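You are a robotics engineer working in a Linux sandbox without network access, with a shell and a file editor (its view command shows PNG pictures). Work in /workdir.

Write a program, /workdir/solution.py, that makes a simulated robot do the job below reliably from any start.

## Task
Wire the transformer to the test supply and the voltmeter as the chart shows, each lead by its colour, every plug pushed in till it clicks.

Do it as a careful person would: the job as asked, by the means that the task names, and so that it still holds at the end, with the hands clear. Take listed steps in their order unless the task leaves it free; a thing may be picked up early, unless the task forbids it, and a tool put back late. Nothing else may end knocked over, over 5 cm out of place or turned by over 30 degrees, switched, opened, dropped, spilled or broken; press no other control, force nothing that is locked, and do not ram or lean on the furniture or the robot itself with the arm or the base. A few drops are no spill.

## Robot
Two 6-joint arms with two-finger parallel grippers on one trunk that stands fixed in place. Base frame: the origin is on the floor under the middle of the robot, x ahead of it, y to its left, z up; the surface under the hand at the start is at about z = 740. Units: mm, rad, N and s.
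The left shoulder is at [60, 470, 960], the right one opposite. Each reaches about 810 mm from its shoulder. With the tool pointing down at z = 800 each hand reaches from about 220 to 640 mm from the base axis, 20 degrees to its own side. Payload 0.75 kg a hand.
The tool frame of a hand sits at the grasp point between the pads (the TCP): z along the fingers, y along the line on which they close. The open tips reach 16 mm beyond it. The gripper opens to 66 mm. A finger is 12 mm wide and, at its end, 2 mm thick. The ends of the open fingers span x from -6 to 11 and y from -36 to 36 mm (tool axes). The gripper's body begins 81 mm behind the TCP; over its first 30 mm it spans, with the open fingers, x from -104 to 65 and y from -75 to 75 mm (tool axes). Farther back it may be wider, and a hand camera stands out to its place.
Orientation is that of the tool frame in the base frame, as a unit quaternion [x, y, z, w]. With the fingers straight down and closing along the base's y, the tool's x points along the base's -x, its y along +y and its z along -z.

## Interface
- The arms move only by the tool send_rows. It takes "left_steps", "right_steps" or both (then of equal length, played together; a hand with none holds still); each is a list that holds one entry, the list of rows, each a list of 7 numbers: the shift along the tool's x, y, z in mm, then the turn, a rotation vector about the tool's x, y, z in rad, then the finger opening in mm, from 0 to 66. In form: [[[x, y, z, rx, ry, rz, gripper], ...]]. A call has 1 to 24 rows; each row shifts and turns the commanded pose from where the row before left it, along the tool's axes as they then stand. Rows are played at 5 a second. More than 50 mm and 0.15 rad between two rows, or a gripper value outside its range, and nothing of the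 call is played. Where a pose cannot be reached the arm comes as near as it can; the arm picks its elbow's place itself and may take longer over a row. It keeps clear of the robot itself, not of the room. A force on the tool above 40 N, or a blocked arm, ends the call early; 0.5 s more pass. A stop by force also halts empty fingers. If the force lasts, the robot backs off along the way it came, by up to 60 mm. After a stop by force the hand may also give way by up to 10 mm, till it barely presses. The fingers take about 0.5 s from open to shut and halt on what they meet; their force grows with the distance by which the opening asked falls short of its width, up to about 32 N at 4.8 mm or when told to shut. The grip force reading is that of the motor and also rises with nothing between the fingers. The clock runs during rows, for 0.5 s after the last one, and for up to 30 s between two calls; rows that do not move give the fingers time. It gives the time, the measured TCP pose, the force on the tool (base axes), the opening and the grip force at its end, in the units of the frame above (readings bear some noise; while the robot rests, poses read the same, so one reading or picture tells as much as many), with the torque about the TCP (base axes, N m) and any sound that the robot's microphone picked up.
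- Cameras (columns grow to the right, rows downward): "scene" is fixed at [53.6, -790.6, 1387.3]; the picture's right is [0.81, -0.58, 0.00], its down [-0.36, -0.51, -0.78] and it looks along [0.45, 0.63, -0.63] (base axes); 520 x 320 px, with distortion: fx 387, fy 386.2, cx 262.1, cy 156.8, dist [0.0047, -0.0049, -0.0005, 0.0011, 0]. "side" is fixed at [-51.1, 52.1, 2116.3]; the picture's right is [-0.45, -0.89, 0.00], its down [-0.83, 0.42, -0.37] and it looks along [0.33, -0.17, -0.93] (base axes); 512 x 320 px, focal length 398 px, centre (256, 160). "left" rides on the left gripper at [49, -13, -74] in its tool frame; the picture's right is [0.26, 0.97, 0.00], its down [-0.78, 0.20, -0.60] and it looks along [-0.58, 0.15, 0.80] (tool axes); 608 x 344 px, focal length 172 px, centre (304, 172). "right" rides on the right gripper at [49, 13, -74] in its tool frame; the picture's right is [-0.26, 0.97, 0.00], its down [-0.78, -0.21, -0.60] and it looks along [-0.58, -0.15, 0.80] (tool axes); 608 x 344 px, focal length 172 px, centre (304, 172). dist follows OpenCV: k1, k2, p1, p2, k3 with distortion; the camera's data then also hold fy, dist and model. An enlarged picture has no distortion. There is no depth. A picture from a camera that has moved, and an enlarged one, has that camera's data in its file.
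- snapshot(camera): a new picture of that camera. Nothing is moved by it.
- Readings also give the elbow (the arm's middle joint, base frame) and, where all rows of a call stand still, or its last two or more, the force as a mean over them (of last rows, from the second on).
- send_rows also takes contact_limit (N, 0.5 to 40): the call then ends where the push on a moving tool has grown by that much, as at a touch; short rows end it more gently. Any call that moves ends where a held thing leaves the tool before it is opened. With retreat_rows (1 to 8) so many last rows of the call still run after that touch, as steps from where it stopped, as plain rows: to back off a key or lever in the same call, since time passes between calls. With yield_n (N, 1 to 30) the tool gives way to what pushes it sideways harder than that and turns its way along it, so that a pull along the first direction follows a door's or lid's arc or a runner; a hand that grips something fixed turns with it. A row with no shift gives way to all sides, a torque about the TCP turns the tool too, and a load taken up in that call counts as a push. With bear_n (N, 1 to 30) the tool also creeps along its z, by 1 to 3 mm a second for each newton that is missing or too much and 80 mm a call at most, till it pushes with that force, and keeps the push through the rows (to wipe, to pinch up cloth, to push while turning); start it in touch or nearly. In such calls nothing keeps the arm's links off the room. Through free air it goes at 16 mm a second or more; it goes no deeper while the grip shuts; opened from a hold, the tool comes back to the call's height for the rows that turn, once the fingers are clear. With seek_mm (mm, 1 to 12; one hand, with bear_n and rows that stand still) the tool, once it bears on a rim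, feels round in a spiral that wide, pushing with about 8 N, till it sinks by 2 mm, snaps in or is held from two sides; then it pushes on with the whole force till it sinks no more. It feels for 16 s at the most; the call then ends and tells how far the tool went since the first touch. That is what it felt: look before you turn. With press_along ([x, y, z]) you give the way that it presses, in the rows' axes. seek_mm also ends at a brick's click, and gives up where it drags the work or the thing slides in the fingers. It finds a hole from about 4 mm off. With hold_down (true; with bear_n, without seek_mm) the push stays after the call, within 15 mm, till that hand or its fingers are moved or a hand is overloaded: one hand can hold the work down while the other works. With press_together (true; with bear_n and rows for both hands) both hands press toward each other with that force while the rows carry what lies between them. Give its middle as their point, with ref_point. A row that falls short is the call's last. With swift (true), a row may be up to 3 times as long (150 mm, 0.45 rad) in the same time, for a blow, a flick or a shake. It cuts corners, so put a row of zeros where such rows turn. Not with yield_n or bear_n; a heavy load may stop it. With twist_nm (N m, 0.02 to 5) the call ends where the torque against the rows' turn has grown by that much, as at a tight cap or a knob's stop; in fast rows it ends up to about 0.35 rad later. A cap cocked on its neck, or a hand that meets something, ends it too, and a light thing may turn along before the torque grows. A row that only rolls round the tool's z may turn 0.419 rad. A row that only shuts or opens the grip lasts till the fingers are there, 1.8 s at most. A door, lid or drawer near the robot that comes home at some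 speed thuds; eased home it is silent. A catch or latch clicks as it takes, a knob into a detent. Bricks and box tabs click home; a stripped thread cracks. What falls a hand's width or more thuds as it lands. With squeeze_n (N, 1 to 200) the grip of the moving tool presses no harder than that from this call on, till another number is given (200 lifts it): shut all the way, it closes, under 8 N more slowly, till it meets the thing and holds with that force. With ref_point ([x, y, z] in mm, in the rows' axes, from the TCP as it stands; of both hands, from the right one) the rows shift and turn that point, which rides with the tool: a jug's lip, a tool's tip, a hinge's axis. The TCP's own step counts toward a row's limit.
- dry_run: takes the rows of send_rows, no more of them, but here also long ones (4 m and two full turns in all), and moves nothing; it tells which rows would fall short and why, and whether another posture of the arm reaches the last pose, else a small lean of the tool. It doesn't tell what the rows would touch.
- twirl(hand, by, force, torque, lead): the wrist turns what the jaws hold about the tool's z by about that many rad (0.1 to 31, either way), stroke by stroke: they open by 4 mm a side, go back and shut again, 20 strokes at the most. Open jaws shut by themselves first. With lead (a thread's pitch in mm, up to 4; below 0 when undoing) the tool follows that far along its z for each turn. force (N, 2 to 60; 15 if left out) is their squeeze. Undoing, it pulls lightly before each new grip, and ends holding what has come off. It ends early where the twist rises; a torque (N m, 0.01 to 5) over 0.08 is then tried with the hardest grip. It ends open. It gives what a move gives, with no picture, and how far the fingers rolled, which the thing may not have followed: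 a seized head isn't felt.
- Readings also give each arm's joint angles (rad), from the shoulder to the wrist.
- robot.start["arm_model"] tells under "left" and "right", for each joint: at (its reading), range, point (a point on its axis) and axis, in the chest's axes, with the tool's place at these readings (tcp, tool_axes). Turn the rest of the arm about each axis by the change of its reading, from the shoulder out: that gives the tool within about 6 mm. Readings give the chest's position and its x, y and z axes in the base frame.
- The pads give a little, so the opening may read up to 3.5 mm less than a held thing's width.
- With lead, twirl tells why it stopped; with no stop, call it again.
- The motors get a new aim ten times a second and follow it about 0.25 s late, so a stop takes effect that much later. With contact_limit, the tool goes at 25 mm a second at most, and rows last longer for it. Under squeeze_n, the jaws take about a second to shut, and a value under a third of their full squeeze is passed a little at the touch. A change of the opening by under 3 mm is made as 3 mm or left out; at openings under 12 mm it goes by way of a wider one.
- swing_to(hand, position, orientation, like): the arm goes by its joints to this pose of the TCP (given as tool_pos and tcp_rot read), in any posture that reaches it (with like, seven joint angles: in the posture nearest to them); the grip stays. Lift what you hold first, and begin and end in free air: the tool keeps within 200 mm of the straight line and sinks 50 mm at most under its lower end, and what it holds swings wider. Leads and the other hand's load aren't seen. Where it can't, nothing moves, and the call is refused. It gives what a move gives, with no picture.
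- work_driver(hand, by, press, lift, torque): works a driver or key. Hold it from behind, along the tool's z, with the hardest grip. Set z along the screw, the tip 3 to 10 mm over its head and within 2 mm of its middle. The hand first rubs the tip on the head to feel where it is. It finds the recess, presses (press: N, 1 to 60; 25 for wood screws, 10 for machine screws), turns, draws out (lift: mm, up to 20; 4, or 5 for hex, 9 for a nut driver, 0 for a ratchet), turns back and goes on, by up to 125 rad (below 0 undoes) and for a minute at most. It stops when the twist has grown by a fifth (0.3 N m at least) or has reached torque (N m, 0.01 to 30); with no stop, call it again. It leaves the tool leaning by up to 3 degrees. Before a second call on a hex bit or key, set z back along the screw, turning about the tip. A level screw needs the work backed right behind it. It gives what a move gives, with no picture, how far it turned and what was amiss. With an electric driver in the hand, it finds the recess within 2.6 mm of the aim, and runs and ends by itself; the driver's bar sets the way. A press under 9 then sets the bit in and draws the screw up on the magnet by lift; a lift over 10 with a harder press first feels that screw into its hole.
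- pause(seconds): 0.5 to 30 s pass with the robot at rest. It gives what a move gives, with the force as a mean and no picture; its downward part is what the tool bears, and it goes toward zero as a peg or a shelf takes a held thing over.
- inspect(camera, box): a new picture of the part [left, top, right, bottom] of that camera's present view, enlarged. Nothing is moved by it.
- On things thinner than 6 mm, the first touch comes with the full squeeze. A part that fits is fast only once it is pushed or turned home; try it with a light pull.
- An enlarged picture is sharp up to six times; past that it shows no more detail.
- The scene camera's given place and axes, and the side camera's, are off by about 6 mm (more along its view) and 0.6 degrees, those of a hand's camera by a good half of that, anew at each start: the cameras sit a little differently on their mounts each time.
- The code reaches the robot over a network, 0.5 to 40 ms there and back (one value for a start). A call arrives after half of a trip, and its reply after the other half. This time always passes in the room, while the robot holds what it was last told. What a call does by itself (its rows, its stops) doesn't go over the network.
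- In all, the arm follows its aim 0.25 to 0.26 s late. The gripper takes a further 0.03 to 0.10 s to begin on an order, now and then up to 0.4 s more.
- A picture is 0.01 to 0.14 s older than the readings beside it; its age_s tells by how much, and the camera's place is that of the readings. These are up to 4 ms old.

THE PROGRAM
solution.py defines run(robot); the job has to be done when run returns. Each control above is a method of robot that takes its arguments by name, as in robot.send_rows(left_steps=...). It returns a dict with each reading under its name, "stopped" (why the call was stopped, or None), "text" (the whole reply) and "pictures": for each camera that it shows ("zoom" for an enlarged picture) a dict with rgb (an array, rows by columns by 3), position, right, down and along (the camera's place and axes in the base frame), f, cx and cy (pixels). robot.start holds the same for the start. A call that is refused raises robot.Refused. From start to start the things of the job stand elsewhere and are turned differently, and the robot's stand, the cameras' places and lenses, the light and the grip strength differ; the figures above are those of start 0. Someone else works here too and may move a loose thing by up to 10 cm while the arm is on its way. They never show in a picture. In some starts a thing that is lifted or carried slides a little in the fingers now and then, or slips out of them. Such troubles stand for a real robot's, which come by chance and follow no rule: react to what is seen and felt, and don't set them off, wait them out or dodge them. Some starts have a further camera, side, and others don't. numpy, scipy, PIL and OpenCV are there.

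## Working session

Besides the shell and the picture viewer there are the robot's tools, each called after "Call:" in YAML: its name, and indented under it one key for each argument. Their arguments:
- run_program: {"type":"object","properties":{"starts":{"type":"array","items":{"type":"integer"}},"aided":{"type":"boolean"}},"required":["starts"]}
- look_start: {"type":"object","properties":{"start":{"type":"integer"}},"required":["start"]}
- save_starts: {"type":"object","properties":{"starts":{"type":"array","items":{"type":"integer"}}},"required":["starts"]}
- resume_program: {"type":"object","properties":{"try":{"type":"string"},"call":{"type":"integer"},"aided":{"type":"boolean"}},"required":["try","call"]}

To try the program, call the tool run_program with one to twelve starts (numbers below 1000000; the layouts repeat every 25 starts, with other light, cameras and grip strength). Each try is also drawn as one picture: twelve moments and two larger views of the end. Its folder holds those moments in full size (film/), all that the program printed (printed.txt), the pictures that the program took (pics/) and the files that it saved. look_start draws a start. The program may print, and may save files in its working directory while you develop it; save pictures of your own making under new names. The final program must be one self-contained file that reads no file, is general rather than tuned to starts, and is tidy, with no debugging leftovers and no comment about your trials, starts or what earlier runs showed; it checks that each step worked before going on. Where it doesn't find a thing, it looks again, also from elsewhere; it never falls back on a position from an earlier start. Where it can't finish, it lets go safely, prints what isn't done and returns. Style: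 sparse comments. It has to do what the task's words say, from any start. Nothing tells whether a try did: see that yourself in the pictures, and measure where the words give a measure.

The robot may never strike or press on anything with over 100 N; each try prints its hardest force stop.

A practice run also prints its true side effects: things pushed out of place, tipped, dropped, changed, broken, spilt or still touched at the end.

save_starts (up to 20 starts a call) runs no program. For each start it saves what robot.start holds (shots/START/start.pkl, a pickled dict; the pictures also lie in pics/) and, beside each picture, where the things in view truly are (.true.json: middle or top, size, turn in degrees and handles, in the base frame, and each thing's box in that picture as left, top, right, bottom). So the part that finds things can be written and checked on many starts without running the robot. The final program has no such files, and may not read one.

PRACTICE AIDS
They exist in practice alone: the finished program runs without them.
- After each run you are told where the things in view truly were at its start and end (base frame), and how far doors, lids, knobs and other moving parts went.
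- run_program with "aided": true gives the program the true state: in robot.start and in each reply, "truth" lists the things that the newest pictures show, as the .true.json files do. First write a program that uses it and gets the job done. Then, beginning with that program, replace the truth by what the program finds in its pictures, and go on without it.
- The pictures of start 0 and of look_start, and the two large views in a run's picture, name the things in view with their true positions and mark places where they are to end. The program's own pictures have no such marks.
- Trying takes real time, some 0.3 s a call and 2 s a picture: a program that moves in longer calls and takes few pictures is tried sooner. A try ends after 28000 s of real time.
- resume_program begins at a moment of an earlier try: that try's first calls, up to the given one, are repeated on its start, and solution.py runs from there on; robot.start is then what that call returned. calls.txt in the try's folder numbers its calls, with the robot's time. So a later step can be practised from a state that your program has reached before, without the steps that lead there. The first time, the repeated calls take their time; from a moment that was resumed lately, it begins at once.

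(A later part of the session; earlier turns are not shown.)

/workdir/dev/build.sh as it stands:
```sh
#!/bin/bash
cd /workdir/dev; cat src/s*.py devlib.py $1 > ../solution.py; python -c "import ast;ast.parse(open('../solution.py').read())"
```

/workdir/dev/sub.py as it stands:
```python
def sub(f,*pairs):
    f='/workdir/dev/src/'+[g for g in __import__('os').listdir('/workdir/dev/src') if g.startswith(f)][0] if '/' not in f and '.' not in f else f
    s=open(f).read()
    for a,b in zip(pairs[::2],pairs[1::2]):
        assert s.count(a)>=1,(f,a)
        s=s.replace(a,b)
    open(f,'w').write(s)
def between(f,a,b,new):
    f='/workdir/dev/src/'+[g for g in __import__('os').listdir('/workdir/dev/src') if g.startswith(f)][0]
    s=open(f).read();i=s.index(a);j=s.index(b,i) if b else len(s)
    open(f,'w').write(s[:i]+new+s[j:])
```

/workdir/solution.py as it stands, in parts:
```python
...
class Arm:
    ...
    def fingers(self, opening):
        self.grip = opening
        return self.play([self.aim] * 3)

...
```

```bash
cd /workdir/dev; sed -n 300,558p src/s6_job.py
```

```text
            if q is not None and None in gaps.values():
                arm.grip = 66.
                self.go(arm, q)
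                view = arm.look(middle, 170)
                self.sight_past(arm, view, sockets)
                for socket in sockets:
                    if gaps[socket] is None:
                        gaps[socket] = self.standing(view, socket)
        return gaps

    def watch(self, seat, back=75):
        """Bring the other hand's camera beside this socket, so far back from the panel."""
        other, options = self.other(self.active), []
        p, R = self.active.pose()
        boxes = np.r_[self.boxes(cords=True), [bounds(p + HAND_BODY @ R.T) + [[-20, -20, -20], [35, 20, 20]]]]
        f, c = other.lens
        for (aside, height), tilt, yaw, roll in itertools.product(
                ((190, 95), (230, 110), (280, 125), (230, 135), (280, 155)), (50, 35), (15, 35, 55), (0, 15, 30)):
            R = hand_axes(tilt, -other.sign * yaw, -other.sign * roll)
            eye = seat.p + [-back, other.sign * aside, height]
            d = (seat.at(-25) - eye) @ R @ other.mount[1]
            off = abs(f * d[:2] / d[2] - [0, -35]) / (c - [75, 75])
            q = posture(other, eye - R @ other.mount[0], R) if d[2] > 0 and off.max() < 1 else None
            if q is not None and clearance(other, q, 66, boxes) > 12:
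                hidden = other.hidden(q, seat.at(np.arange(0, -61, -20)))
                steep = 10 * max(0, height / aside - .5)
                options.append((strain(q) + aside / 60 + steep + off.max() + .6 * hidden, q))
        if options:
            other.grip = 66.
            self.travel(other, min(options, key=lambda o: o[0])[1])
        return bool(options)

    # planning

    def insertion_cost(self, grasp, socket):
        key = grasp.arm.side, grasp.tilt, socket
        if key not in self.costs:
            self.costs[key] = np.inf
            for margin, price in ((4, 1.5), (7, 0)):
                for cost, _, _ in insertions(grasp.arm, grasp.held(), self.bench.seat(socket), self.boxes(), margin):
                    self.costs[key] = min(self.costs[key], cost + price)
        return self.costs[key]

    def missed(self, point):
        """How often the fingers have failed to take something here."""
        return sum(norm(point[:2] - miss[:2]) < 14 for miss in self.misses)

    def hanging(self, also=()):
        """The cords that hang from the sockets, by colour."""
        seats = {colour: [self.bench.seat(s) for s in sockets if s in self.seated or s in also]
                 for colour, sockets in CHART.items()}
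        return {colour: hanging_cord(ends) for colour, ends in seats.items() if ends}

    def direct(self, plug, socket, also=()):
        """The cost and the grasp for taking this plug straight to the socket."""
        best, boxes, cords = (np.inf, None), self.boxes(), self.hanging(also)
        for arm, tilt, skew in itertools.product(self.arms, (30, 25, 35, 20), (0, -8, 8, -16, 16, -24, 24)):
            grasp = Grasp(arm, tilt, skew)
            cost = .04 * (abs(skew) + abs(tilt - 30)) + self.insertion_cost(grasp, socket)
            if cost < best[0]:
                cost += grasp.obstruction(plug, cords)
            way = grasp.approach(plug, boxes, 4) if cost < best[0] else None
            if way and cost + way[1] < best[0]:
                best = cost + way[1], grasp
        return best

    def choose(self, colour):
        """The plug to take next, its socket, and the grasp if it can go there directly."""
        options = []
        for plug, socket in itertools.product(self.loose[colour], self.open_sockets(colour)):
            seat = self.bench.seat(socket)
            cost, grasp = self.direct(plug, socket)
            cost = min(cost, 8) + abs(plug.p[1] - seat.p[1]) / 200 + 2 * plug.crowd
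            cost += 4 * max(0, self.missed(plug.at(-22)) - 1)
            for other, last in itertools.product(self.loose[colour], self.open_sockets(colour)):
                if other is not plug and last != socket:
                    apart = other.at(-BODY) - seat.at(-40)
                    turn = np.radians(np.clip(apart[1] * .45, -70, 70) - other.yaw)
                    after = other.moved(np.array([0, 0, turn, 0, 0, 0]))
                    crossed = apart[1] * (other.p[1] - plug.p[1]) < 0
                    cost += (.7 * min(self.direct(after, last, [socket])[0], 8) + max(0, norm(apart) - 200) / 15
                             + 5 * crossed + 2 * ramp(abs(apart[1]), 45, 20) * ramp(apart[0], -70, -30))
            options.append((cost, plug, socket, grasp))
        return min(options, key=lambda o: o[0])[1:]

    def hindrance(self, first, second):
        """How much wiring the first lead would cover or sweep along the second one's plugs."""
        cost, cord = 0, hanging_cord([self.bench.seat(s) for s in CHART[first]])[:, :2]
        slack = ramp(norm(cord[0] - cord[-1]), 230, 160)
        for plug in self.loose[second]:
            point = plug.at(-18)[:2]
            beside = (ramp(norm(cord - point), 50, 15) * (1 + 1.5 * ramp(cord[:, 0], -85, -50))).max()
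            # A slack cord may curl into a loop anywhere between its plugs.
            cost += max((.6 + .4 * slack) * beside, 2 * slack * ramp(depth_in(cord, point), -25, 0))
            if len(self.loose[first]) == 2:
                lying = [p.at(s)[:2] for p in self.loose[first] for s in (-BODY, -195)]
                cost += 2 * ramp(depth_in(lying, point), -12, 8)
        return cost

    def next_lead(self, colours):
        """A lead that is begun, else the one that least hinders the rest; one that failed often waits."""
        colours = [c for c in colours if self.tries[c] < TRIES / 2] or colours
        for colour in colours:
            if len(self.open_sockets(colour)) == 1:
                return colour
        table = {pair: self.hindrance(*pair) for pair in itertools.permutations(colours, 2)}
        return min(itertools.permutations(colours),
                   key=lambda order: sum(table[pair] for pair in itertools.combinations(order, 2)))[0]

    def clutter(self, colour):
        """The distance to the other leads at each place of the table."""
        cords = np.any([cord for other, cord in self.cords.items() if other != colour], 0).astype(np.uint8)
        cords &= cv2.blur(cords * 25, (5, 5)) > 5
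        return MAP_STEP * cv2.distanceTransform(1 - cords, cv2.DIST_L2, 3)

    def spots(self, plug):
        """Free places to lay this plug within its cord's reach, the best first: (cost, the plug there)."""
        clutter, spots = self.clutter(plug.colour), []
        ends = [self.bench.seat(s).at(-40) for s in CHART[plug.colour] if s in self.seated]
        ends += [p.at(-40) for p in self.loose[plug.colour] if p is not plug]
        seats = np.array([self.bench.seat(s).at(-60)[:2] for s in self.seated]).reshape(-1, 2)
        for x, y in itertools.product((-50, -75, -100, -130, -160), range(-360, 361, 20)):
            spot = Plug(plug.colour, np.array([x, y, FLAT]), np.eye(3))
            cost = 4 * ramp(on_map(clutter, spot.at(np.array([5, -20, -45]))), 45, 12).mean()
            cost += 3 * ramp(norm(seats - spot.at(-18)[:2]), 75, 40).max(initial=0)
            for span in (norm(end - spot.at(-40)) for end in ends[:1]):
                cost += max(0, span - 140) / 40 + max(0, span - 230) / 4 + 3 * ramp(span, 60, 30)
            cost += 3 * sum(old.colour == plug.colour and norm(old.p - spot.p) < 35 for old in self.laid)
            spots.append((cost + norm(spot.p - plug.p) / 200, spot))
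        return sorted(spots, key=lambda s: s[0])

    def laying(self, grasp, held, spot, margin):
        """How to lay the held plug there, coming from the pin's side: (cost, first posture, pose), or None."""
        shift, boxes = 55 * Z + (35 if grasp.by_cord else 0) * spot.axis, self.boxes()
        place = min(grasp.place, -BODY - CONE)
        for socket in self.seated.intersection(CHART[spot.colour]):
            if norm(spot.at(place) - self.bench.seat(socket).at(-40)) > CORD + place + 15:
                return None
        for k, grip in enumerate([held] + grasp.by_cord * [grasp.square(tilt).held() for tilt in (10, -8)]):
            p, R = holding(grip, spot.p, spot.A)
            p[2] = max(p[2] + .5, 1.5 - (FINGER_TIP[:4] @ R[2]).min()) + 2 * k
            way = stroke(grasp.arm, p, R, shift, 26, boxes, margin, grasp.forward)
            if way:
                return way[1] + .5 * k, way[0], (p, R)
        return None

    def holds_on(self, plug):
        """Ways to get hold of a plug or its cord, the best first: (cost, what is held, the grasp)."""
        boxes, cords, clutter, holds = self.boxes(), self.hanging(), self.clutter(plug.colour), []
        places = [(-18, plug), (-8, plug)] + along_cord(self.cords[plug.colour], plug)[::2]
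        for (place, thing), arm, (tilt, forward) in itertools.product(places, self.arms, (
                (15, True), (30, True), (0, True), (-10, False), (10, False), (25, False))):
            point, options = thing.at(place), []
            free = on_map(clutter, point)[0]
            price = 3 * ramp(free, 16, 5) + 4 * self.missed(point) + 1.5 * (not forward)
            price += 2 * plug.crowd if thing is plug else 1.5 + (-place - 50) / 50 + 4 * ramp(free, 20, 10)
            for skew in (0, -20, 20, -35, 35) if thing is plug else (0, -25, 25, -45, 45):
                grasp = Grasp(arm, tilt, skew, place, forward)
                way = grasp.approach(thing, boxes, 3)
                if way:
                    options.append((price + way[1] + .03 * abs(skew) + grasp.obstruction(thing, cords), thing, grasp))
            holds += sorted(options, key=lambda o: o[0])[:1]
        return sorted(holds, key=lambda h: h[0])

    def relocation(self, plug, socket, holds):
        """The best way to lay the plug where it can be taken for its socket: (cost, what is held, grasp, spot)."""
        best, holds = (np.inf,), [hold for hold in holds if hold[2].place > -115][:40]
        for cost, spot in self.spots(plug) if holds else ():
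            if cost + holds[0][0] > min(best[0] - 1, 16):
                break
            costs = [self.direct(spot.moved(np.array([0, 0, turn, 0, 0, 0])), socket)[0] for turn in (-.4, 0, .4)]
            cost += np.inf if costs[1] == np.inf else np.minimum(costs, 9).mean()
            for price, thing, grasp in holds:
                way = self.laying(grasp, grasp.held(), spot, 4) if cost + price < best[0] else None
                if way and cost + price + way[0] < best[0]:
                    best = cost + price + way[0], thing, grasp, spot
        return best

    def tug(self, holds):
        """The best way to pull a plug into the open by its cord: (cost, what is held, grasp, spot)."""
        best, cords = (np.inf,), self.hanging()
        base = 12 if any(price < 4 and not grasp.by_cord for price, _, grasp in holds) else 8
        for (price, thing, grasp), along, length in itertools.product(holds, (1.5, .5), (90, 60)):
            point = thing.at(grasp.place) - length * unit(X + along * thing.axis)
            if grasp.by_cord and price + base < best[0] and point[0] > -235:
                A = thing.A @ rz(np.radians(grasp.skew))
                spot = Plug(thing.colour, point - grasp.place * A[:, 0], A)
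                way = self.laying(grasp, grasp.held(), spot, 4)
                cost = price + base + (90 - length) / 30 + (way[0] if way else np.inf)
                cost += grasp.square().obstruction(spot, cords)
                if cost < best[0]:
                    best = cost, thing, grasp, spot
        return best

    # handling

    def pick(self, plug, grasp):
        """Take a lying plug, or its cord. The fingers come down shut, so that no cord gets between them."""
        arm = grasp.arm
        for _ in range(3):
            way = grasp.approach(plug, self.boxes(), 0)
            if not way:
                raise Trouble(f'the {plug.colour} plug is out of reach')
            arm.grip = 50.
            self.go(arm, way[0])
            if grasp.by_cord:
                self.map_table(arm)
            seen = onto_cord(self.cords[plug.colour], plug, grasp.place) if grasp.by_cord else self.examine(arm, plug)
            if not seen or seen.axis @ plug.axis < 0:
                self.misses.append(plug.at(grasp.place))
                raise Trouble(f'the {plug.colour} plug is not where it was')
            shift, plug = norm(seen.at(PIN) - plug.at(PIN)) + norm(seen.at(-BODY) - plug.at(-BODY)), seen
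            if shift < 20:
                break
        p, R = grasp.pose(plug)
        self.misses.append(plug.at(grasp.place))
        arm.fingers(0)
        snug = plug.crowd > .15
        for k, height in enumerate((34, 17, 13, 12.5, 7, 2, 0) if snug else (34, 24, 18, 17, 8, 2, 0)):
            if k == 3:
                arm.fingers(19 + abs(grasp.skew) / 4 if snug else grasp.opening)
            arm.line(p + height * R[:, 2] / R[2, 2], R, 10)
            lag = arm.pose()[0][2] - p[2] - height
            if height == 0 or lag > 6: print('  down', height, (arm.pose()[0] - p).round(1), arm.force)  # DEV
            if arm.reply['stopped'] or lag > (8 if height else 4):
                raise Trouble(f'the fingers do not get down to the {plug.colour} plug')
        arm.fingers(0)
        if not grasp.gaps[0] < arm.gap < grasp.gaps[1]:
            raise Trouble(f'the fingers shut to {arm.gap:.1f} mm, not on the {plug.colour} lead')
        self.grasp, self.held = grasp, grasp.held(plug.colour)
        now = self.carried()
        self.held = Plug(plug.colour, np.r_[now.p[:2], FLAT], rz(np.radians(now.yaw))).into(*arm.pose())

    def check_grip(self):
        view = self.active.look(self.carried().at(-9), 170)
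        view.mask = view.open
        if cord_in_grip(view, self.carried()):
            self.held = None
            raise Trouble('another cord has got between the fingers')
        self.look_at_held(view, [3, .3, 2, 3, .7, .3])

    def lift(self, plug):
        self.loose[plug.colour].remove(plug)
        self.withdraw(self.active)
        self.check(self.active)
        self.misses.pop()

    def release(self):
        arm, self.held = self.active, None
        arm.relax()
        arm.fingers(22)
        self.withdraw(arm)
        self.shaken |= bool(arm.reply['stopped'])

    def put_down(self, spot):
        arm = self.active
        way = self.laying(self.grasp, self.held, spot, 0)
        if not way:
            raise Trouble('the plug cannot be laid down there')
```

```bash
cd /workdir/dev; cat src/s4_arm.py; cat devlib.py
```

```text
# ---------------------------------------------------------------- arms

UPPER_ARM, FOREARM, HAND = np.array([59.55, 0, 300]), 300., 199.7
LOW = np.array([-3.054, -1.815, .035, -3.054, -1.833, -3.054])
HIGH = np.array([3.054, 1.222, 3.107, 3.054, 2.199, 3.054])
# A joint's aim leads it by SAG, and by PLAY in the way that it moves.
SAG = np.array([0, -18, -4, 0, 0, 0]) * 1e-3
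PLAY = np.array([4, 18, 9, 3, 6, 3]) * 1e-3
STIFFNESS = np.array([160, 150, 260, 85, 180, 100]) * 1e3
# Spread of: joint zeros, the bench's place, the camera's turn and shift on its mount
CAL_SIGMA = np.r_[np.radians([1.5, .7, .7, 3.5, 2, 3.5]), 50, 90, 4, np.radians([.35] * 3), 3, 3, 3]
POSE_SIGMA = np.r_[np.radians([.12] * 3), .4, .4, .4]


def camera_axes(picture):
    u, _, vt = np.linalg.svd(np.array([picture['right'], picture['down'], picture['along']]).T)
    return u @ vt


class Arm:
    def __init__(self, robot, side):
        self.robot, self.side = robot, side
        self.sign = 1 if side == 'left' else -1
        start = robot.start
        self.shoulder = np.round(np.array(start['arm_model'][side]['point'][1]) + start['chest position'])
        self.pair, self.clicked, self.popped = [self], False, False
        self.read(start)
        self.way, self.sag = np.zeros(6), SAG.copy()
        self.aim, self.grip = self.q.copy(), 66.
        p, R = self.nominal(self.q)
        picture = start['pictures'][side]
        self.mount = R.T @ (picture['position'] - p), R.T @ camera_axes(picture)
        self.lens = picture['f'], np.array([picture['cx'], picture['cy']])
        self.prior = np.zeros(15)
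        self.prior[6:9] = -510, 0, -TABLE_Z
        self.cal, self.cov = self.prior.copy(), np.diag(CAL_SIGMA ** 2)
        self.mount_info, self.mount_seen = np.zeros((6, 6)), np.zeros(6)
        self.sightings = []

    # kinematics

    def nominal(self, q):
        R1 = rz(q[0]) @ ry(q[1])
        R2 = R1 @ ry(q[2])
        R = R2 @ rz(q[3]) @ ry(q[4]) @ rz(q[5])
        return self.shoulder + R1 @ UPPER_ARM + FOREARM * R2[:, 2] + HAND * R[:, 2], R

    def jacobian(self, q):
        R1 = rz(q[0]) @ ry(q[1])
        R2 = R1 @ ry(q[2])
        R3 = R2 @ rz(q[3])
        elbow = self.shoulder + R1 @ UPPER_ARM
        wrist = elbow + FOREARM * R2[:, 2]
        z = (R3 @ ry(q[4]))[:, 2]
        axes = np.array([Z, R1[:, 1], R1[:, 1], R2[:, 2], R3[:, 1], z])
        points = np.array([self.shoulder, self.shoulder, elbow, wrist, wrist, wrist])
        return np.r_[np.cross(axes, wrist + HAND * z - points).T, axes.T]

    def pose(self, q=None, cal=None):
        """The tool in the bench frame."""
        q, cal = self.q if q is None else q, self.cal if cal is None else cal
        p, R = self.nominal(q + cal[:6])
        return p + cal[6:9], R

    def camera(self, q=None, cal=None):
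        cal = self.cal if cal is None else cal
        p, R = self.pose(q, cal)
        return p + R @ (self.mount[0] + cal[12:]), R @ rot(cal[9:12]) @ self.mount[1]

    def solutions(self, p, R):
        """Joint readings, within their ranges or not, that put the tool at this bench pose."""
        w = p - self.cal[6:9] - HAND * R[:, 2] - self.shoulder
        upper, offset = norm(UPPER_ARM), np.arctan2(UPPER_ARM[0], UPPER_ARM[2])
        c = (w @ w - upper ** 2 - FOREARM ** 2) / (2 * upper * FOREARM)
        if abs(c) > 1:
            return []
        waist, bend = np.arctan2(w[1], w[0]), np.arccos(c)
        lean = np.arctan2(np.hypot(w[0], w[1]), w[2]) - np.arctan2(FOREARM * np.sin(bend), upper + FOREARM * c)
        M = (rz(waist) @ ry(lean + bend)).T @ R
        pitch = np.arccos(np.clip(M[2, 2], -1, 1))
        return [wrap(np.array([waist, lean - offset, bend + offset, np.arctan2(s * M[1, 2], s * M[0, 2]), s * pitch,
                               np.arctan2(s * M[2, 1], -s * M[2, 0])]) - self.cal[:6]) for s in (1, -1)]

    def nearest(self, p, R, like=None):
        like = self.q if like is None else like
        return min(self.solutions(p, R), key=lambda q: abs(q - like).sum(), default=None)

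    def with_wrist(self, p, q):
        """These wrist angles, and the first three joints changed to bring the tool to p."""
        q = q.copy()
        for _ in range(5):
            J = self.jacobian(q)[:3, :3]
            q[:3] += np.linalg.solve(J.T @ J + 100 * np.eye(3), J.T @ (p - self.pose(q)[0]))
        return q

    # readings and moves

    def read(self, reply):
        """Take in a reply. The arm at rest creeps a little, so both are read."""
        self.reply = reply
        self.clicked |= 'snap' in str(reply.get('heard'))
        self.popped |= 'pop' in str(reply.get('heard'))
        for arm in self.pair:
            joints, p, quaternion, gap, arm.force = (np.array(reply[f'{arm.side}_{key}']) for key in (
                'joint angles', 'tool_pos', 'tcp_rot', 'finger_gap', 'force'))
            arm.q, arm.gap = np.delete(joints, 2) * arm.mirror(), float(gap)
            arm.refine(p, Rotation.from_quat(quaternion).as_matrix())

    def refine(self, p, R):
        """Correct the joint readings to the tool's read pose, which is finer."""
        weight = np.array([10] * 3 + [1200] * 3)
        p0, R0 = self.nominal(self.q)
        J = self.jacobian(self.q) * weight[:, None]
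        self.q = self.q + np.linalg.solve(J.T @ J + 1e5 * np.eye(6), J.T @ (np.r_[p - p0, rotvec(R @ R0.T)] * weight))

    def mirror(self):
        return np.array([-self.sign, 1, 1, -self.sign, 1, -self.sign])

    def play(self, aims, **options):
        """Send these joint aims as rows. Returns False where the arm was stopped."""
        for first in range(0, len(aims), 24):
            part, rows = aims[first:first + 24], []
            p0, R0 = self.nominal(self.aim)
            for aim in part:
                p, R = self.nominal(aim)
                rows.append([*map(float, R0.T @ (p - p0)), *map(float, rotvec(R0.T @ R)), float(self.grip)])
                p0, R0 = p, R
            self.read(self.robot.send_rows(**{self.side + '_steps': [rows]}, **options))
            if self.reply['stopped'] or 'as far as the arm can' in self.reply['text']:
                self.aim, self.way = self.q.copy(), np.zeros(6)
                return False
            self.aim = part[-1]
        return True

    def follow(self, path, speed=20., **options):
        """Move through these joint readings, leading each joint by its play."""
        path = np.array([self.q, *path])
        poses = [self.nominal(q) for q in path]
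        cost = [max(norm(b[0] - a[0]) / speed, norm(rotvec(a[1].T @ b[1])) / .09, abs(dq).max() / .15, 1e-6)
                for a, b, dq in zip(poses, poses[1:], np.diff(path, axis=0))]
        total = np.r_[0, np.cumsum(cost)]
        n = int(np.ceil(total[-1]))
        marks = np.r_[(np.arange(n) + .5) / n, 1] * total[-1] if n > 1 else total[-1:]
        qs = np.array([np.interp(marks, total, column) for column in path.T]).T
        aims, lead, way, last = [], self.aim - self.q, self.way.copy(), self.q.copy()
        for q in qs:
            moves = abs(q - last) > .0012
            turned = moves & (np.sign(q - last) != way)
            way, last = np.where(turned, np.sign(q - last), way), np.where(moves, q, last)
            lead = np.where(turned | (abs(q - self.q) > .15), self.sag + way * PLAY, lead)
            aims.append(np.clip(q + lead, LOW + .004, HIGH - .004))
        self.way = way
        if not self.play(self.spaced(aims), **options):
            return False
        moved = way * (self.q - qs[max(0, len(qs) - 4)] if len(qs) > 3 else self.q - path[0]) > .012
        if not options and abs(self.aim - self.q).max() < .07:
            self.sag[1:3] += (.4 * moved * (self.aim - self.q - way * PLAY - self.sag))[1:3]
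        return True

    def spaced(self, aims):
        out = [self.aim]
        for aim in aims:
            (p0, R0), (p1, R1) = self.nominal(out[-1]), self.nominal(aim)
            n = int(max(norm(p1 - p0) / 45, norm(rotvec(R0.T @ R1)) / .135)) + 1
            out += list(np.linspace(out[-1], aim, n + 1)[1:])
        return out[1:]

    def swing(self, q):
        p, R = self.nominal(q)
        self.read(self.robot.swing_to(
            hand=self.side, position=p.tolist(), orientation=Rotation.from_matrix(R).as_quat().tolist(),
            like=np.insert(q * self.mirror(), 2, 0).tolist()))
        self.aim, self.way = q.copy(), np.zeros(6)

    def path(self, start, q, via=()):
        """Postures on the way from start to q, the tool on straight lines through the via points."""
        points = np.array([self.pose(start)[0], *via, self.pose(q)[0]])
        total = np.r_[0, np.cumsum(norm(np.diff(points, axis=0)) + 1e-3)]
        shares = np.union1d(np.linspace(0, 1, 17)[1:], total[1:] / total[-1])
        path = [self.with_wrist(np.array([np.interp(u * total[-1], total, c) for c in points.T]),
                                start + u * (q - start)) for u in shares]
        return path[:-1] + [q]

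    def line(self, p, R=None, speed=15., **options):
        """A straight move of the tool."""
        p0, R0 = self.pose()
        turn = np.zeros(3) if R is None else rotvec(R @ R0.T)
        n = int(max(norm(p - p0) / 12, norm(turn) / .08)) + 1
        path = [self.q]
        for u in np.arange(1, n + 1) / n:
            q = self.nearest(p0 + u * (p - p0), rot(u * turn) @ R0, path[-1])
            if q is None:
                return False
            path.append(q)
        return self.follow(path[1:], speed, **options)

    def relax(self):
        self.way = np.zeros(6)
        return self.play(self.spaced([self.q + self.sag]))

    def fingers(self, opening):
        self.grip = opening
        return self.play([self.aim] * 3)

    # pictures and calibration

    def look(self, at=None, width=200):
        """A picture, enlarged round a bench point if one is given."""
        t, R = self.camera()
        if at is None:
            picture = self.robot.snapshot(camera=self.side)['pictures'][self.side]
        else:
            f, c = self.lens
            d = (at - t) @ R
            half = width / 2 * c / c[0]
            middle = np.clip(c + f * d[:2] / max(d[2], 1), half, 2 * c - half)
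            box = [int(round(v)) for v in (*(middle - half), *(middle + half))]
            picture = self.robot.inspect(camera=self.side, box=box)['pictures']['zoom']
        R = camera_axes(picture) @ self.mount[1].T
        self.refine(picture['position'] - R @ self.mount[0], R)
        view = View(picture, *self.camera())
        view.open = view.mask.copy()
        p, R = self.pose()
        for side in (-1, 1):
            for piece in (FINGER_TIP, FINGER_ROOT):
                view.hide(p + finger(piece, self.gap, side) @ R.T, .004 if self.mount_info.any() else .05)
        view.hide(p + np.array([[x, y, -62] for x in (-14, 25) for y in (-85, 85)]) @ R.T)
        return view

    def hidden(self, q, points):
        """How many of these bench points the open fingers would hide from the camera."""
        p, R = self.pose(q)
        t, C = self.mount

        def pixels(P):
            d = (P - t) @ C
            return d[:, :2] / np.maximum(d[:, 2:], 1)

        fingers = [pixels(finger(FINGER_TIP, 66, side)) for side in (-1, 1)]
        return sum(depth_in(outline, uv) > -.05 for outline in fingers for uv in pixels((points - p) @ R))

    def check_fingers(self, view):
        """Find the camera's place on its mount from the open fingers' edges."""
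        edges, pose, mask = finger_edges(self.gap), (view.t, view.R), view.mask
        view.t, view.R, view.mask = *self.mount, view.open
        edges.slide(view, 14)
        ok, _, H = edges.fit(view, np.diag(CAL_SIGMA[9:] ** 2), (8, 6, 4, 3, 2))
        if ok.sum() > .8 * len(ok):
            x = np.r_[rotvec(view.R @ self.mount[1].T), view.t - self.mount[0]]
            self.mount_seen, self.mount_info = x, np.linalg.inv(
                np.linalg.inv(H + np.diag(CAL_SIGMA[9:] ** -2.) / 9) + np.diag([1e-6] * 3 + [.1] * 3))
            self.calibrate()
        (view.t, view.R), view.mask = pose, mask

    def camera_slopes(self, q):
        t, R = self.camera(q)
        steps = np.diag(CAL_SIGMA * 1e-3)
        moved = [self.camera(q, self.cal + step) for step in steps]
        turns = rotvec(np.array([m[1] for m in moved]) @ R.T)
        return t, R, (np.c_[turns, np.array([m[0] for m in moved]) - t] / steps.sum(1)[:, None]).T

    def calibrate(self):
        for _ in range(3 if len(self.sightings) < 6 else 1):
            H = np.diag(CAL_SIGMA ** -2.)
            g = H @ (self.prior - self.cal)
            H[9:, 9:] += self.mount_info
            g[9:] += self.mount_info @ (self.mount_seen - self.cal[9:])
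            for q, t_seen, R_seen, info in self.sightings:
                t, R, J = self.camera_slopes(q)
                r = np.r_[rotvec(R_seen @ R.T), t_seen - t]
                w = 1 / (1 + r @ info @ r / 25) if len(self.sightings) > 5 else 1
                H += w * J.T @ info @ J
                g += w * J.T @ info @ r
            self.cov = np.linalg.inv(H)
            self.cal = self.cal + self.cov @ g

    def sight_panels(self, view, edges):
        """Fit the instruments' fronts in the view and learn from it. Returns whether they fit."""
        t, R, J = self.camera_slopes(self.q)
        cov = 2 * J @ self.cov @ J.T + np.diag(4 * POSE_SIGMA ** 2)
        doubt = np.sqrt(np.trace(cov[:3, :3]) + np.trace(cov[3:, 3:]) / (t[0] ** 2 + t[2] ** 2))
        for attempt in range(5):
            view.t, view.R = t, R
            if attempt and doubt < .041:
                cov, doubt = cov * (.041 / doubt) ** 2, .041
            if doubt > .04 and match_sketch(view, cov) < .5:
                continue
            edges.slide(view, min(.035, 1.5 * doubt) * view.f)
            reaches = attempt % 2 * (12, 9) + (6, 5, 4, 3, 2.5, 2) if doubt > .015 else (4, 3, 2)
            ok, seen, H = edges.fit(view, cov, reaches)
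            view.fit = ok.sum(), seen.sum(), doubt  # DEV
            share = ok.sum() / max(1, seen.sum())
            if ok.sum() > 70 and share > (.66 if doubt > .015 else .5) or ok.sum() > 22 and share > .8 and doubt < .02:
                info = np.linalg.inv(np.linalg.inv(H + np.linalg.inv(cov) / 100) + np.diag(POSE_SIGMA ** 2))
                self.sightings.append((self.q.copy(), view.t, view.R, info))
                self.calibrate()
                return True
        view.t, view.R = t, R
        return False

import pickle,time,io,zlib
class Tape:
    def __init__(s): s.n=0;s.f=open('log.bin','wb')
    def __len__(s): return s.n
    def append(s,e):
        s.n+=1;pickle.dump(zlib.compress(pickle.dumps(e),1),s.f);s.f.flush()
np.set_printoptions(precision=2,suppress=True,linewidth=220)
class Logged:
    def __init__(s,robot):
        s.robot=robot;s.start=robot.start;s.Refused=robot.Refused;s.log=[] if 'OFFLINE' in globals() else Tape();s.log.append(('start',{},dict(robot.start)));s.truth=robot.start.get('truth');s.calls=0;s.truth0=s.truth
    def __getattr__(s,name):
        def call(**kw):
            s.calls+=1;r=getattr(s.robot,name)(**kw);s.log.append((name,kw,dict(r)))
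            if r.get('truth'): s.truth=r['truth']
            if r.get('heard') and r['heard']!='snap' or r.get('heard') and name!='send_rows': print('  HEARD',len(s.log)-1,name,r['heard'])
            if r.get('stopped'): print('  STOP',len(s.log)-1,r['stopped'][:200])
            elif 'as far as' in r.get('text',''): print('  SHORT',len(s.log)-1,r['text'][:12].replace('\n',' '))
            return r
        return call
    def error(s,plug):
        T=s.truth
        if not T: return ''
        tr=[t for t in (s.truth0 or [])+T if 'transf' in t['name']]
        c=[t for t in T if t['name']==plug.colour+' plug']
        if not tr or not c: return ''
        o=np.array(tr[-1]['centre'])+[-68,-3.5,0];o[2]=740
        t=min(c,key=lambda t:norm(np.array(t['centre'])-o-plug.at(-13)))
        return 'E%s y%.0f p%.0f/%.0f'%((plug.at(-13.2)-np.array(t['centre'])+o).round(1),np.degrees(wrap(np.radians(plug.yaw-t['yaw']-90))),np.degrees(np.arcsin(plug.axis[2])),90-t['tilt'])
    def note(s,kind,**kw): s.log.append((kind,kw,None))
    def check(s,job,name,*args): s.log.append(('check',dict(name=name,calls=s.calls,truth=s.truth0,state=freeze((job,args),s)),None))
    def save(s): pass
def freeze(obj,robot):
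    class P(pickle.Pickler):
        def persistent_id(p,o):
            if o is robot: return 'robot'
            if isinstance(o,type) and o.__name__ in('Job','Arm','Plug','Grasp','Edges','Bench'): return o.__name__
    f=io.BytesIO();P(f).dump(obj);return f.getvalue()
def thaw(kw,robot):
    class U(pickle.Unpickler):
        def persistent_load(u,k): return robot if k=='robot' else globals()[k]
    robot.truth0=kw['truth'];robot.calls=kw['calls']
    return U(io.BytesIO(kw['state'])).load()
def run(robot):
    import traceback
    r=Logged(robot)
    try: main(r) if 'main' in globals() else Job(r).work()
    except Exception: print(traceback.format_exc()[-1500:])
    r.save();print('\n'*3000)
def entry(run,i):
    f=open(f'/workdir/runs/{run}/log.bin','rb')
    for _ in range(i): pickle.load(f)
    return pickle.loads(zlib.decompress(pickle.load(f)))
def true_plug(r,job,seat,cam):
    T=r.snapshot(camera=cam)['truth'];tr=[t for t in T if 'transf' in t['name']];c=[t for t in T if t['name']==seat.colour+' plug']
    o=np.array(tr[0]['centre']) if tr else None
    t=min(c,key=lambda t:abs(t['centre'][1]-(o[1]-3.5+seat.p[1])))
    return 'plug %s yaw %.1f tilt %.1f | tr %s %.1f'%((np.array(t['centre'])-o+[68,3.5-seat.p[1],4]).round(2),t['yaw'],t['tilt'],o.round(1),tr[0]['yaw'])
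def resume(r,run,i):
    import os
    if os.path.exists(f'/workdir/runs/{run}/log.bin'): kw=entry(run,i)[1]
    else: kw=pickle.load(open(f'/workdir/runs/{run}/log.pkl','rb'))[i][1]
    job,args=thaw(kw,r);job.pressed=getattr(job,'pressed',[])
    return job,args
```

```bash
cd /workdir/dev; python - <<'E'
from sub import sub
sub('s6',"arm.fingers(19 + abs(grasp.skew) / 4 if snug else grasp.opening)","arm.fingers(21 + abs(grasp.skew) / 4 if snug else grasp.opening)")
E
./build.sh; tail -5 ../solution.py; cat src/s5_plan.py
```

```text
    import os
    if os.path.exists(f'/workdir/runs/{run}/log.bin'): kw=entry(run,i)[1]
    else: kw=pickle.load(open(f'/workdir/runs/{run}/log.pkl','rb'))[i][1]
    job,args=thaw(kw,r);job.pressed=getattr(job,'pressed',[])
    return job,args

# ---------------------------------------------------------------- clearances and grasps

def box_points(x, y, z, spacing=16):
    """Points along the edges of a box."""
    axes = [np.linspace(a, b, int(abs(b - a) / spacing) + 2) for a, b in (x, y, z)]
    P = np.stack(np.meshgrid(*axes), -1).reshape(-1, 3)
    return P[sum(np.isin(P[:, k], ends) * 1 for k, ends in enumerate((x, y, z))) >= 2]


HAND_BODY = np.vstack([box_points((-35, 35), (-75, 75), (-111, -81)),
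                       box_points((-110, -40), (-26, 26), (-152, -81)),
                       box_points((35, 68), (-30, 30), (-111, -66)),
                       box_points((-42, 42), (-45, 45), (-240, -111), 30)])
FINGER_BODY = np.vstack([np.linspace(FINGER_TIP[:4], FINGER_TIP[4:], 9).reshape(-1, 3), FINGER_ROOT])
# The supply, its knob, the voltmeter, the chart's stand
FIXTURES = np.array([[[0, 154, -9], [160, 282, 116]], [[-15, 160, 70], [0, 190, 101]],
                     [[0, -254, -9], [90, -150, 139]], [[150, -330, -9], [400, 330, 520]]], float)
PLATFORM_FRONT, PLATFORM_TOP = 172., 835.


def bounds(P):
    return np.array([P.min(0), P.max(0)])


class Bench:
    """The instruments. The transformer stands loose: p and A place it."""

    def __init__(self, p, A):
        self.p, self.A = p, A
        self.edges = e = panel_edges()
        k = e.part == 'transformer'
        e.P[k], e.T[k], e.N[k] = e.P[k] @ A.T + p, e.T[k] @ A.T, e.N[k] @ A.T
        slices = [box_points((0, 136), (y, y + 59), (-9, 107), 500) for y in range(-120, 110, 59)]
        self.boxes = np.array([*(bounds(P @ A.T + p) for P in slices), *FIXTURES])

    def seat(self, socket):
        """The plug that belongs in this socket, as it stands when it is home."""
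        part, y = SOCKETS[socket]
        plug = Plug(WANTED[socket], np.array([0, y, SOCKET_Z]), np.eye(3))
        return plug.out_of(self.p, self.A) if part == 'transformer' else plug

    def refitted(self, view):
        """The bench with the transformer where this view shows it, or None if it isn't found."""
        t, R, edges = view.t, view.R, panel_edges().only(self.edges.part == 'transformer')
        for shift, turn in ((4, .03), (15, .08), (45, .2), (45, .2)):
            view.t, view.R = self.A.T @ (t - self.p), self.A.T @ R
            G = np.c_[turn * np.r_[Z, np.cross(Z, view.t - 68 * X)], shift * np.eye(6)[:, 3:5]]
            cov = G @ G.T + np.diag(POSE_SIGMA ** 2)
            match_sketch(view, cov, 118)
            ok, seen, _ = edges.fit(view, cov, (10, 8, 6, 4, 3, 2))
            print('  transformer', ok.sum(), seen.sum())  # DEV
            if ok.sum() > max(70, .6 * seen.sum()):
                turn = R @ view.R.T
                return Bench((t + turn @ (SOCKET_Z * Z - view.t)) * [1, 1, 0], rz(rotvec(turn)[2]))
        return None


def hanging_cord(seats):
    """Roughly where a lead's cord hangs, with one or both of its plugs in."""
    u = np.pi / 2 * (1 - np.cos(np.linspace(0, np.pi, 50)))[:, None]
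    a, b = seats[0].at(-40), seats[-1].at(-40)
    depth, bow = np.sqrt(CORD ** 2 - norm(b - a) ** 2) / 2, abs(np.sin(u))
    return a + (1 - np.cos(u)) / 2 * (b - a) - depth * bow ** .6 * X - 42 * bow ** .85 * Z


def hand_points(gap):
    return np.vstack([HAND_BODY, finger(FINGER_BODY, gap, 1), finger(FINGER_BODY, gap, -1)])


def box_distance(P, boxes):
    out = np.maximum(boxes[:, None, 0] - P, P - boxes[:, None, 1])
    return (norm(np.maximum(out, 0)) + np.minimum(out.max(-1), 0)).min()


def clearance(arm, q, gap, boxes):
    """How far the hand stays from the boxes, the table and the robot's own stand."""
    p, R = arm.pose(q)
    P = p + hand_points(gap) @ R.T
    base = P - arm.cal[6:9]
    radius = norm(base[:, :2] - arm.shoulder[:2])
    own = min(np.maximum(base[:, 0] - PLATFORM_FRONT, base[:, 2] - PLATFORM_TOP).min(),
              np.maximum(radius - 120, base[:, 2] - 870).min(), (radius - 85).min())
    return min(box_distance(P, boxes), own - 12, P[:len(HAND_BODY), 2].min() - 10)


def strain(q):
    """How awkward a posture is; infinite where it is not to be used."""
    room = np.minimum(q - LOW, HIGH - q)
    if room.min() < .05 or q[2] < .85 or abs(q[4]) < .16:
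        return np.inf
    return 12 * max(0, 1.4 - q[2]) ** 2 + 8 * max(0, .35 - abs(q[4])) + 6 * max(0, .2 - room[3:].min())


def posture(arm, p, R, forward=True):
    """The least awkward posture for a pose. The wrist keeps to one winding, so cords don't twist."""
    options = [q for q in arm.solutions(p, R) if not forward or arm.sign * (q[3] + q[5]) > 0]
    q = min(options, key=lambda q: strain(q) + (0 if forward else abs(q[3])), default=None)
    return q if q is not None and strain(q) < np.inf else None


def stroke(arm, p, R, shift, gap, boxes, margin, forward=True):
    """The first posture and the cost of coming straight to a pose from p + shift, or None."""
    qs = [posture(arm, p, R, forward)]
    if qs[0] is None:
        return None
    for u in (.5, 1):
        q = arm.nearest(p + u * shift, R, qs[-1])
        if q is None or strain(q) == np.inf or abs(q - qs[-1]).max() > .7:
            return None
        qs.append(q)
    room = min(clearance(arm, q, gap, boxes) for q in qs[::2])
    if room < margin:
        return None
    return qs[-1], max(map(strain, qs)) + .15 * max(0, margin + 8 - room)


HOVER, STANDOFF = 68., 40.


class Grasp:
    """A way to take a lying plug: the hand's tilt, its turn off the plug's axis, the place held."""

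    def __init__(self, arm, tilt, skew=0., place=-22., forward=True):
        self.arm, self.tilt, self.skew, self.place, self.forward = arm, tilt, skew, place, forward
        self.by_cord = place < -BODY
        self.gaps = (.5, 6.) if self.by_cord else (10.5, 13.2)
        self.opening = 26. if abs(skew) <= 25 else 32.

    def pose(self, plug):
        R = hand_axes(self.tilt, plug.yaw + self.skew + (0 if self.forward else 180))
        height = (0 if self.by_cord else 1.2) - (FINGER_TIP[:4] @ R[2]).min()
        tip, way = np.array([3.75, 0, 16]), unit(np.array([.07, 0, 1]))
        pad = R @ (tip + way * (FLAT - height - R[2] @ tip) / (R[2] @ way))
        return np.r_[plug.at(self.place)[:2] - pad[:2], height], R

    def approach(self, plug, boxes, margin):
        p, R = self.pose(plug)
        return stroke(self.arm, p, R, -HOVER * R[:, 2], self.opening, boxes, margin, self.forward)

    def brushing(self, plug, cord):
        """How much the fingers would press on this cord as they come down (0 to 1)."""
        p, R = self.pose(plug)
        x, y, z = ((cord - p) @ R).T
        rise = np.clip(16 - z, 0, 55)
        return ramp(np.minimum(5 + .28 * rise - abs(x - 2), self.opening / 2 + 3 + .39 * rise - abs(y)).max(), -8, 12)

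    def obstruction(self, plug, cords):
        """The cost of the hanging cords. The plug's own, when pressed, swings the plug away."""
        return sum((5 if colour == plug.colour else 1.5) * self.brushing(plug, cord) for colour, cord in cords.items())

    def square(self, tilt=None):
        return Grasp(self.arm, self.tilt if tilt is None else tilt, 0, self.place, self.forward)

    def held(self, colour=''):
        """Where the plug should lie in the tool's axes once the fingers have shut on it."""
        plug = Plug(colour, FLAT * Z, np.eye(3))
        return plug.into(*self.square().pose(plug))


def holding(held, front, A):
    """The tool's pose that puts the held plug's front there with these axes."""
    R = A @ held.A.T
    return front - R @ held.p, R


def insertions(arm, held, seat, boxes, margin):
    """Ways to push the held plug home, the best first: (cost, the plug's axes, posture at the stand-off)."""
    found = []
    for roll in np.radians(np.arange(-20, 41, 5)) * -arm.sign:
        A = seat.A @ rx(roll)
        way = stroke(arm, *holding(held, seat.p, A), -STANDOFF * seat.axis, 20, boxes, margin)
        if way:
            found.append((way[1] + 2.5 * roll ** 2 + .5 * abs(roll), A, way[0]))
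    return sorted(found, key=lambda f: f[0])
```

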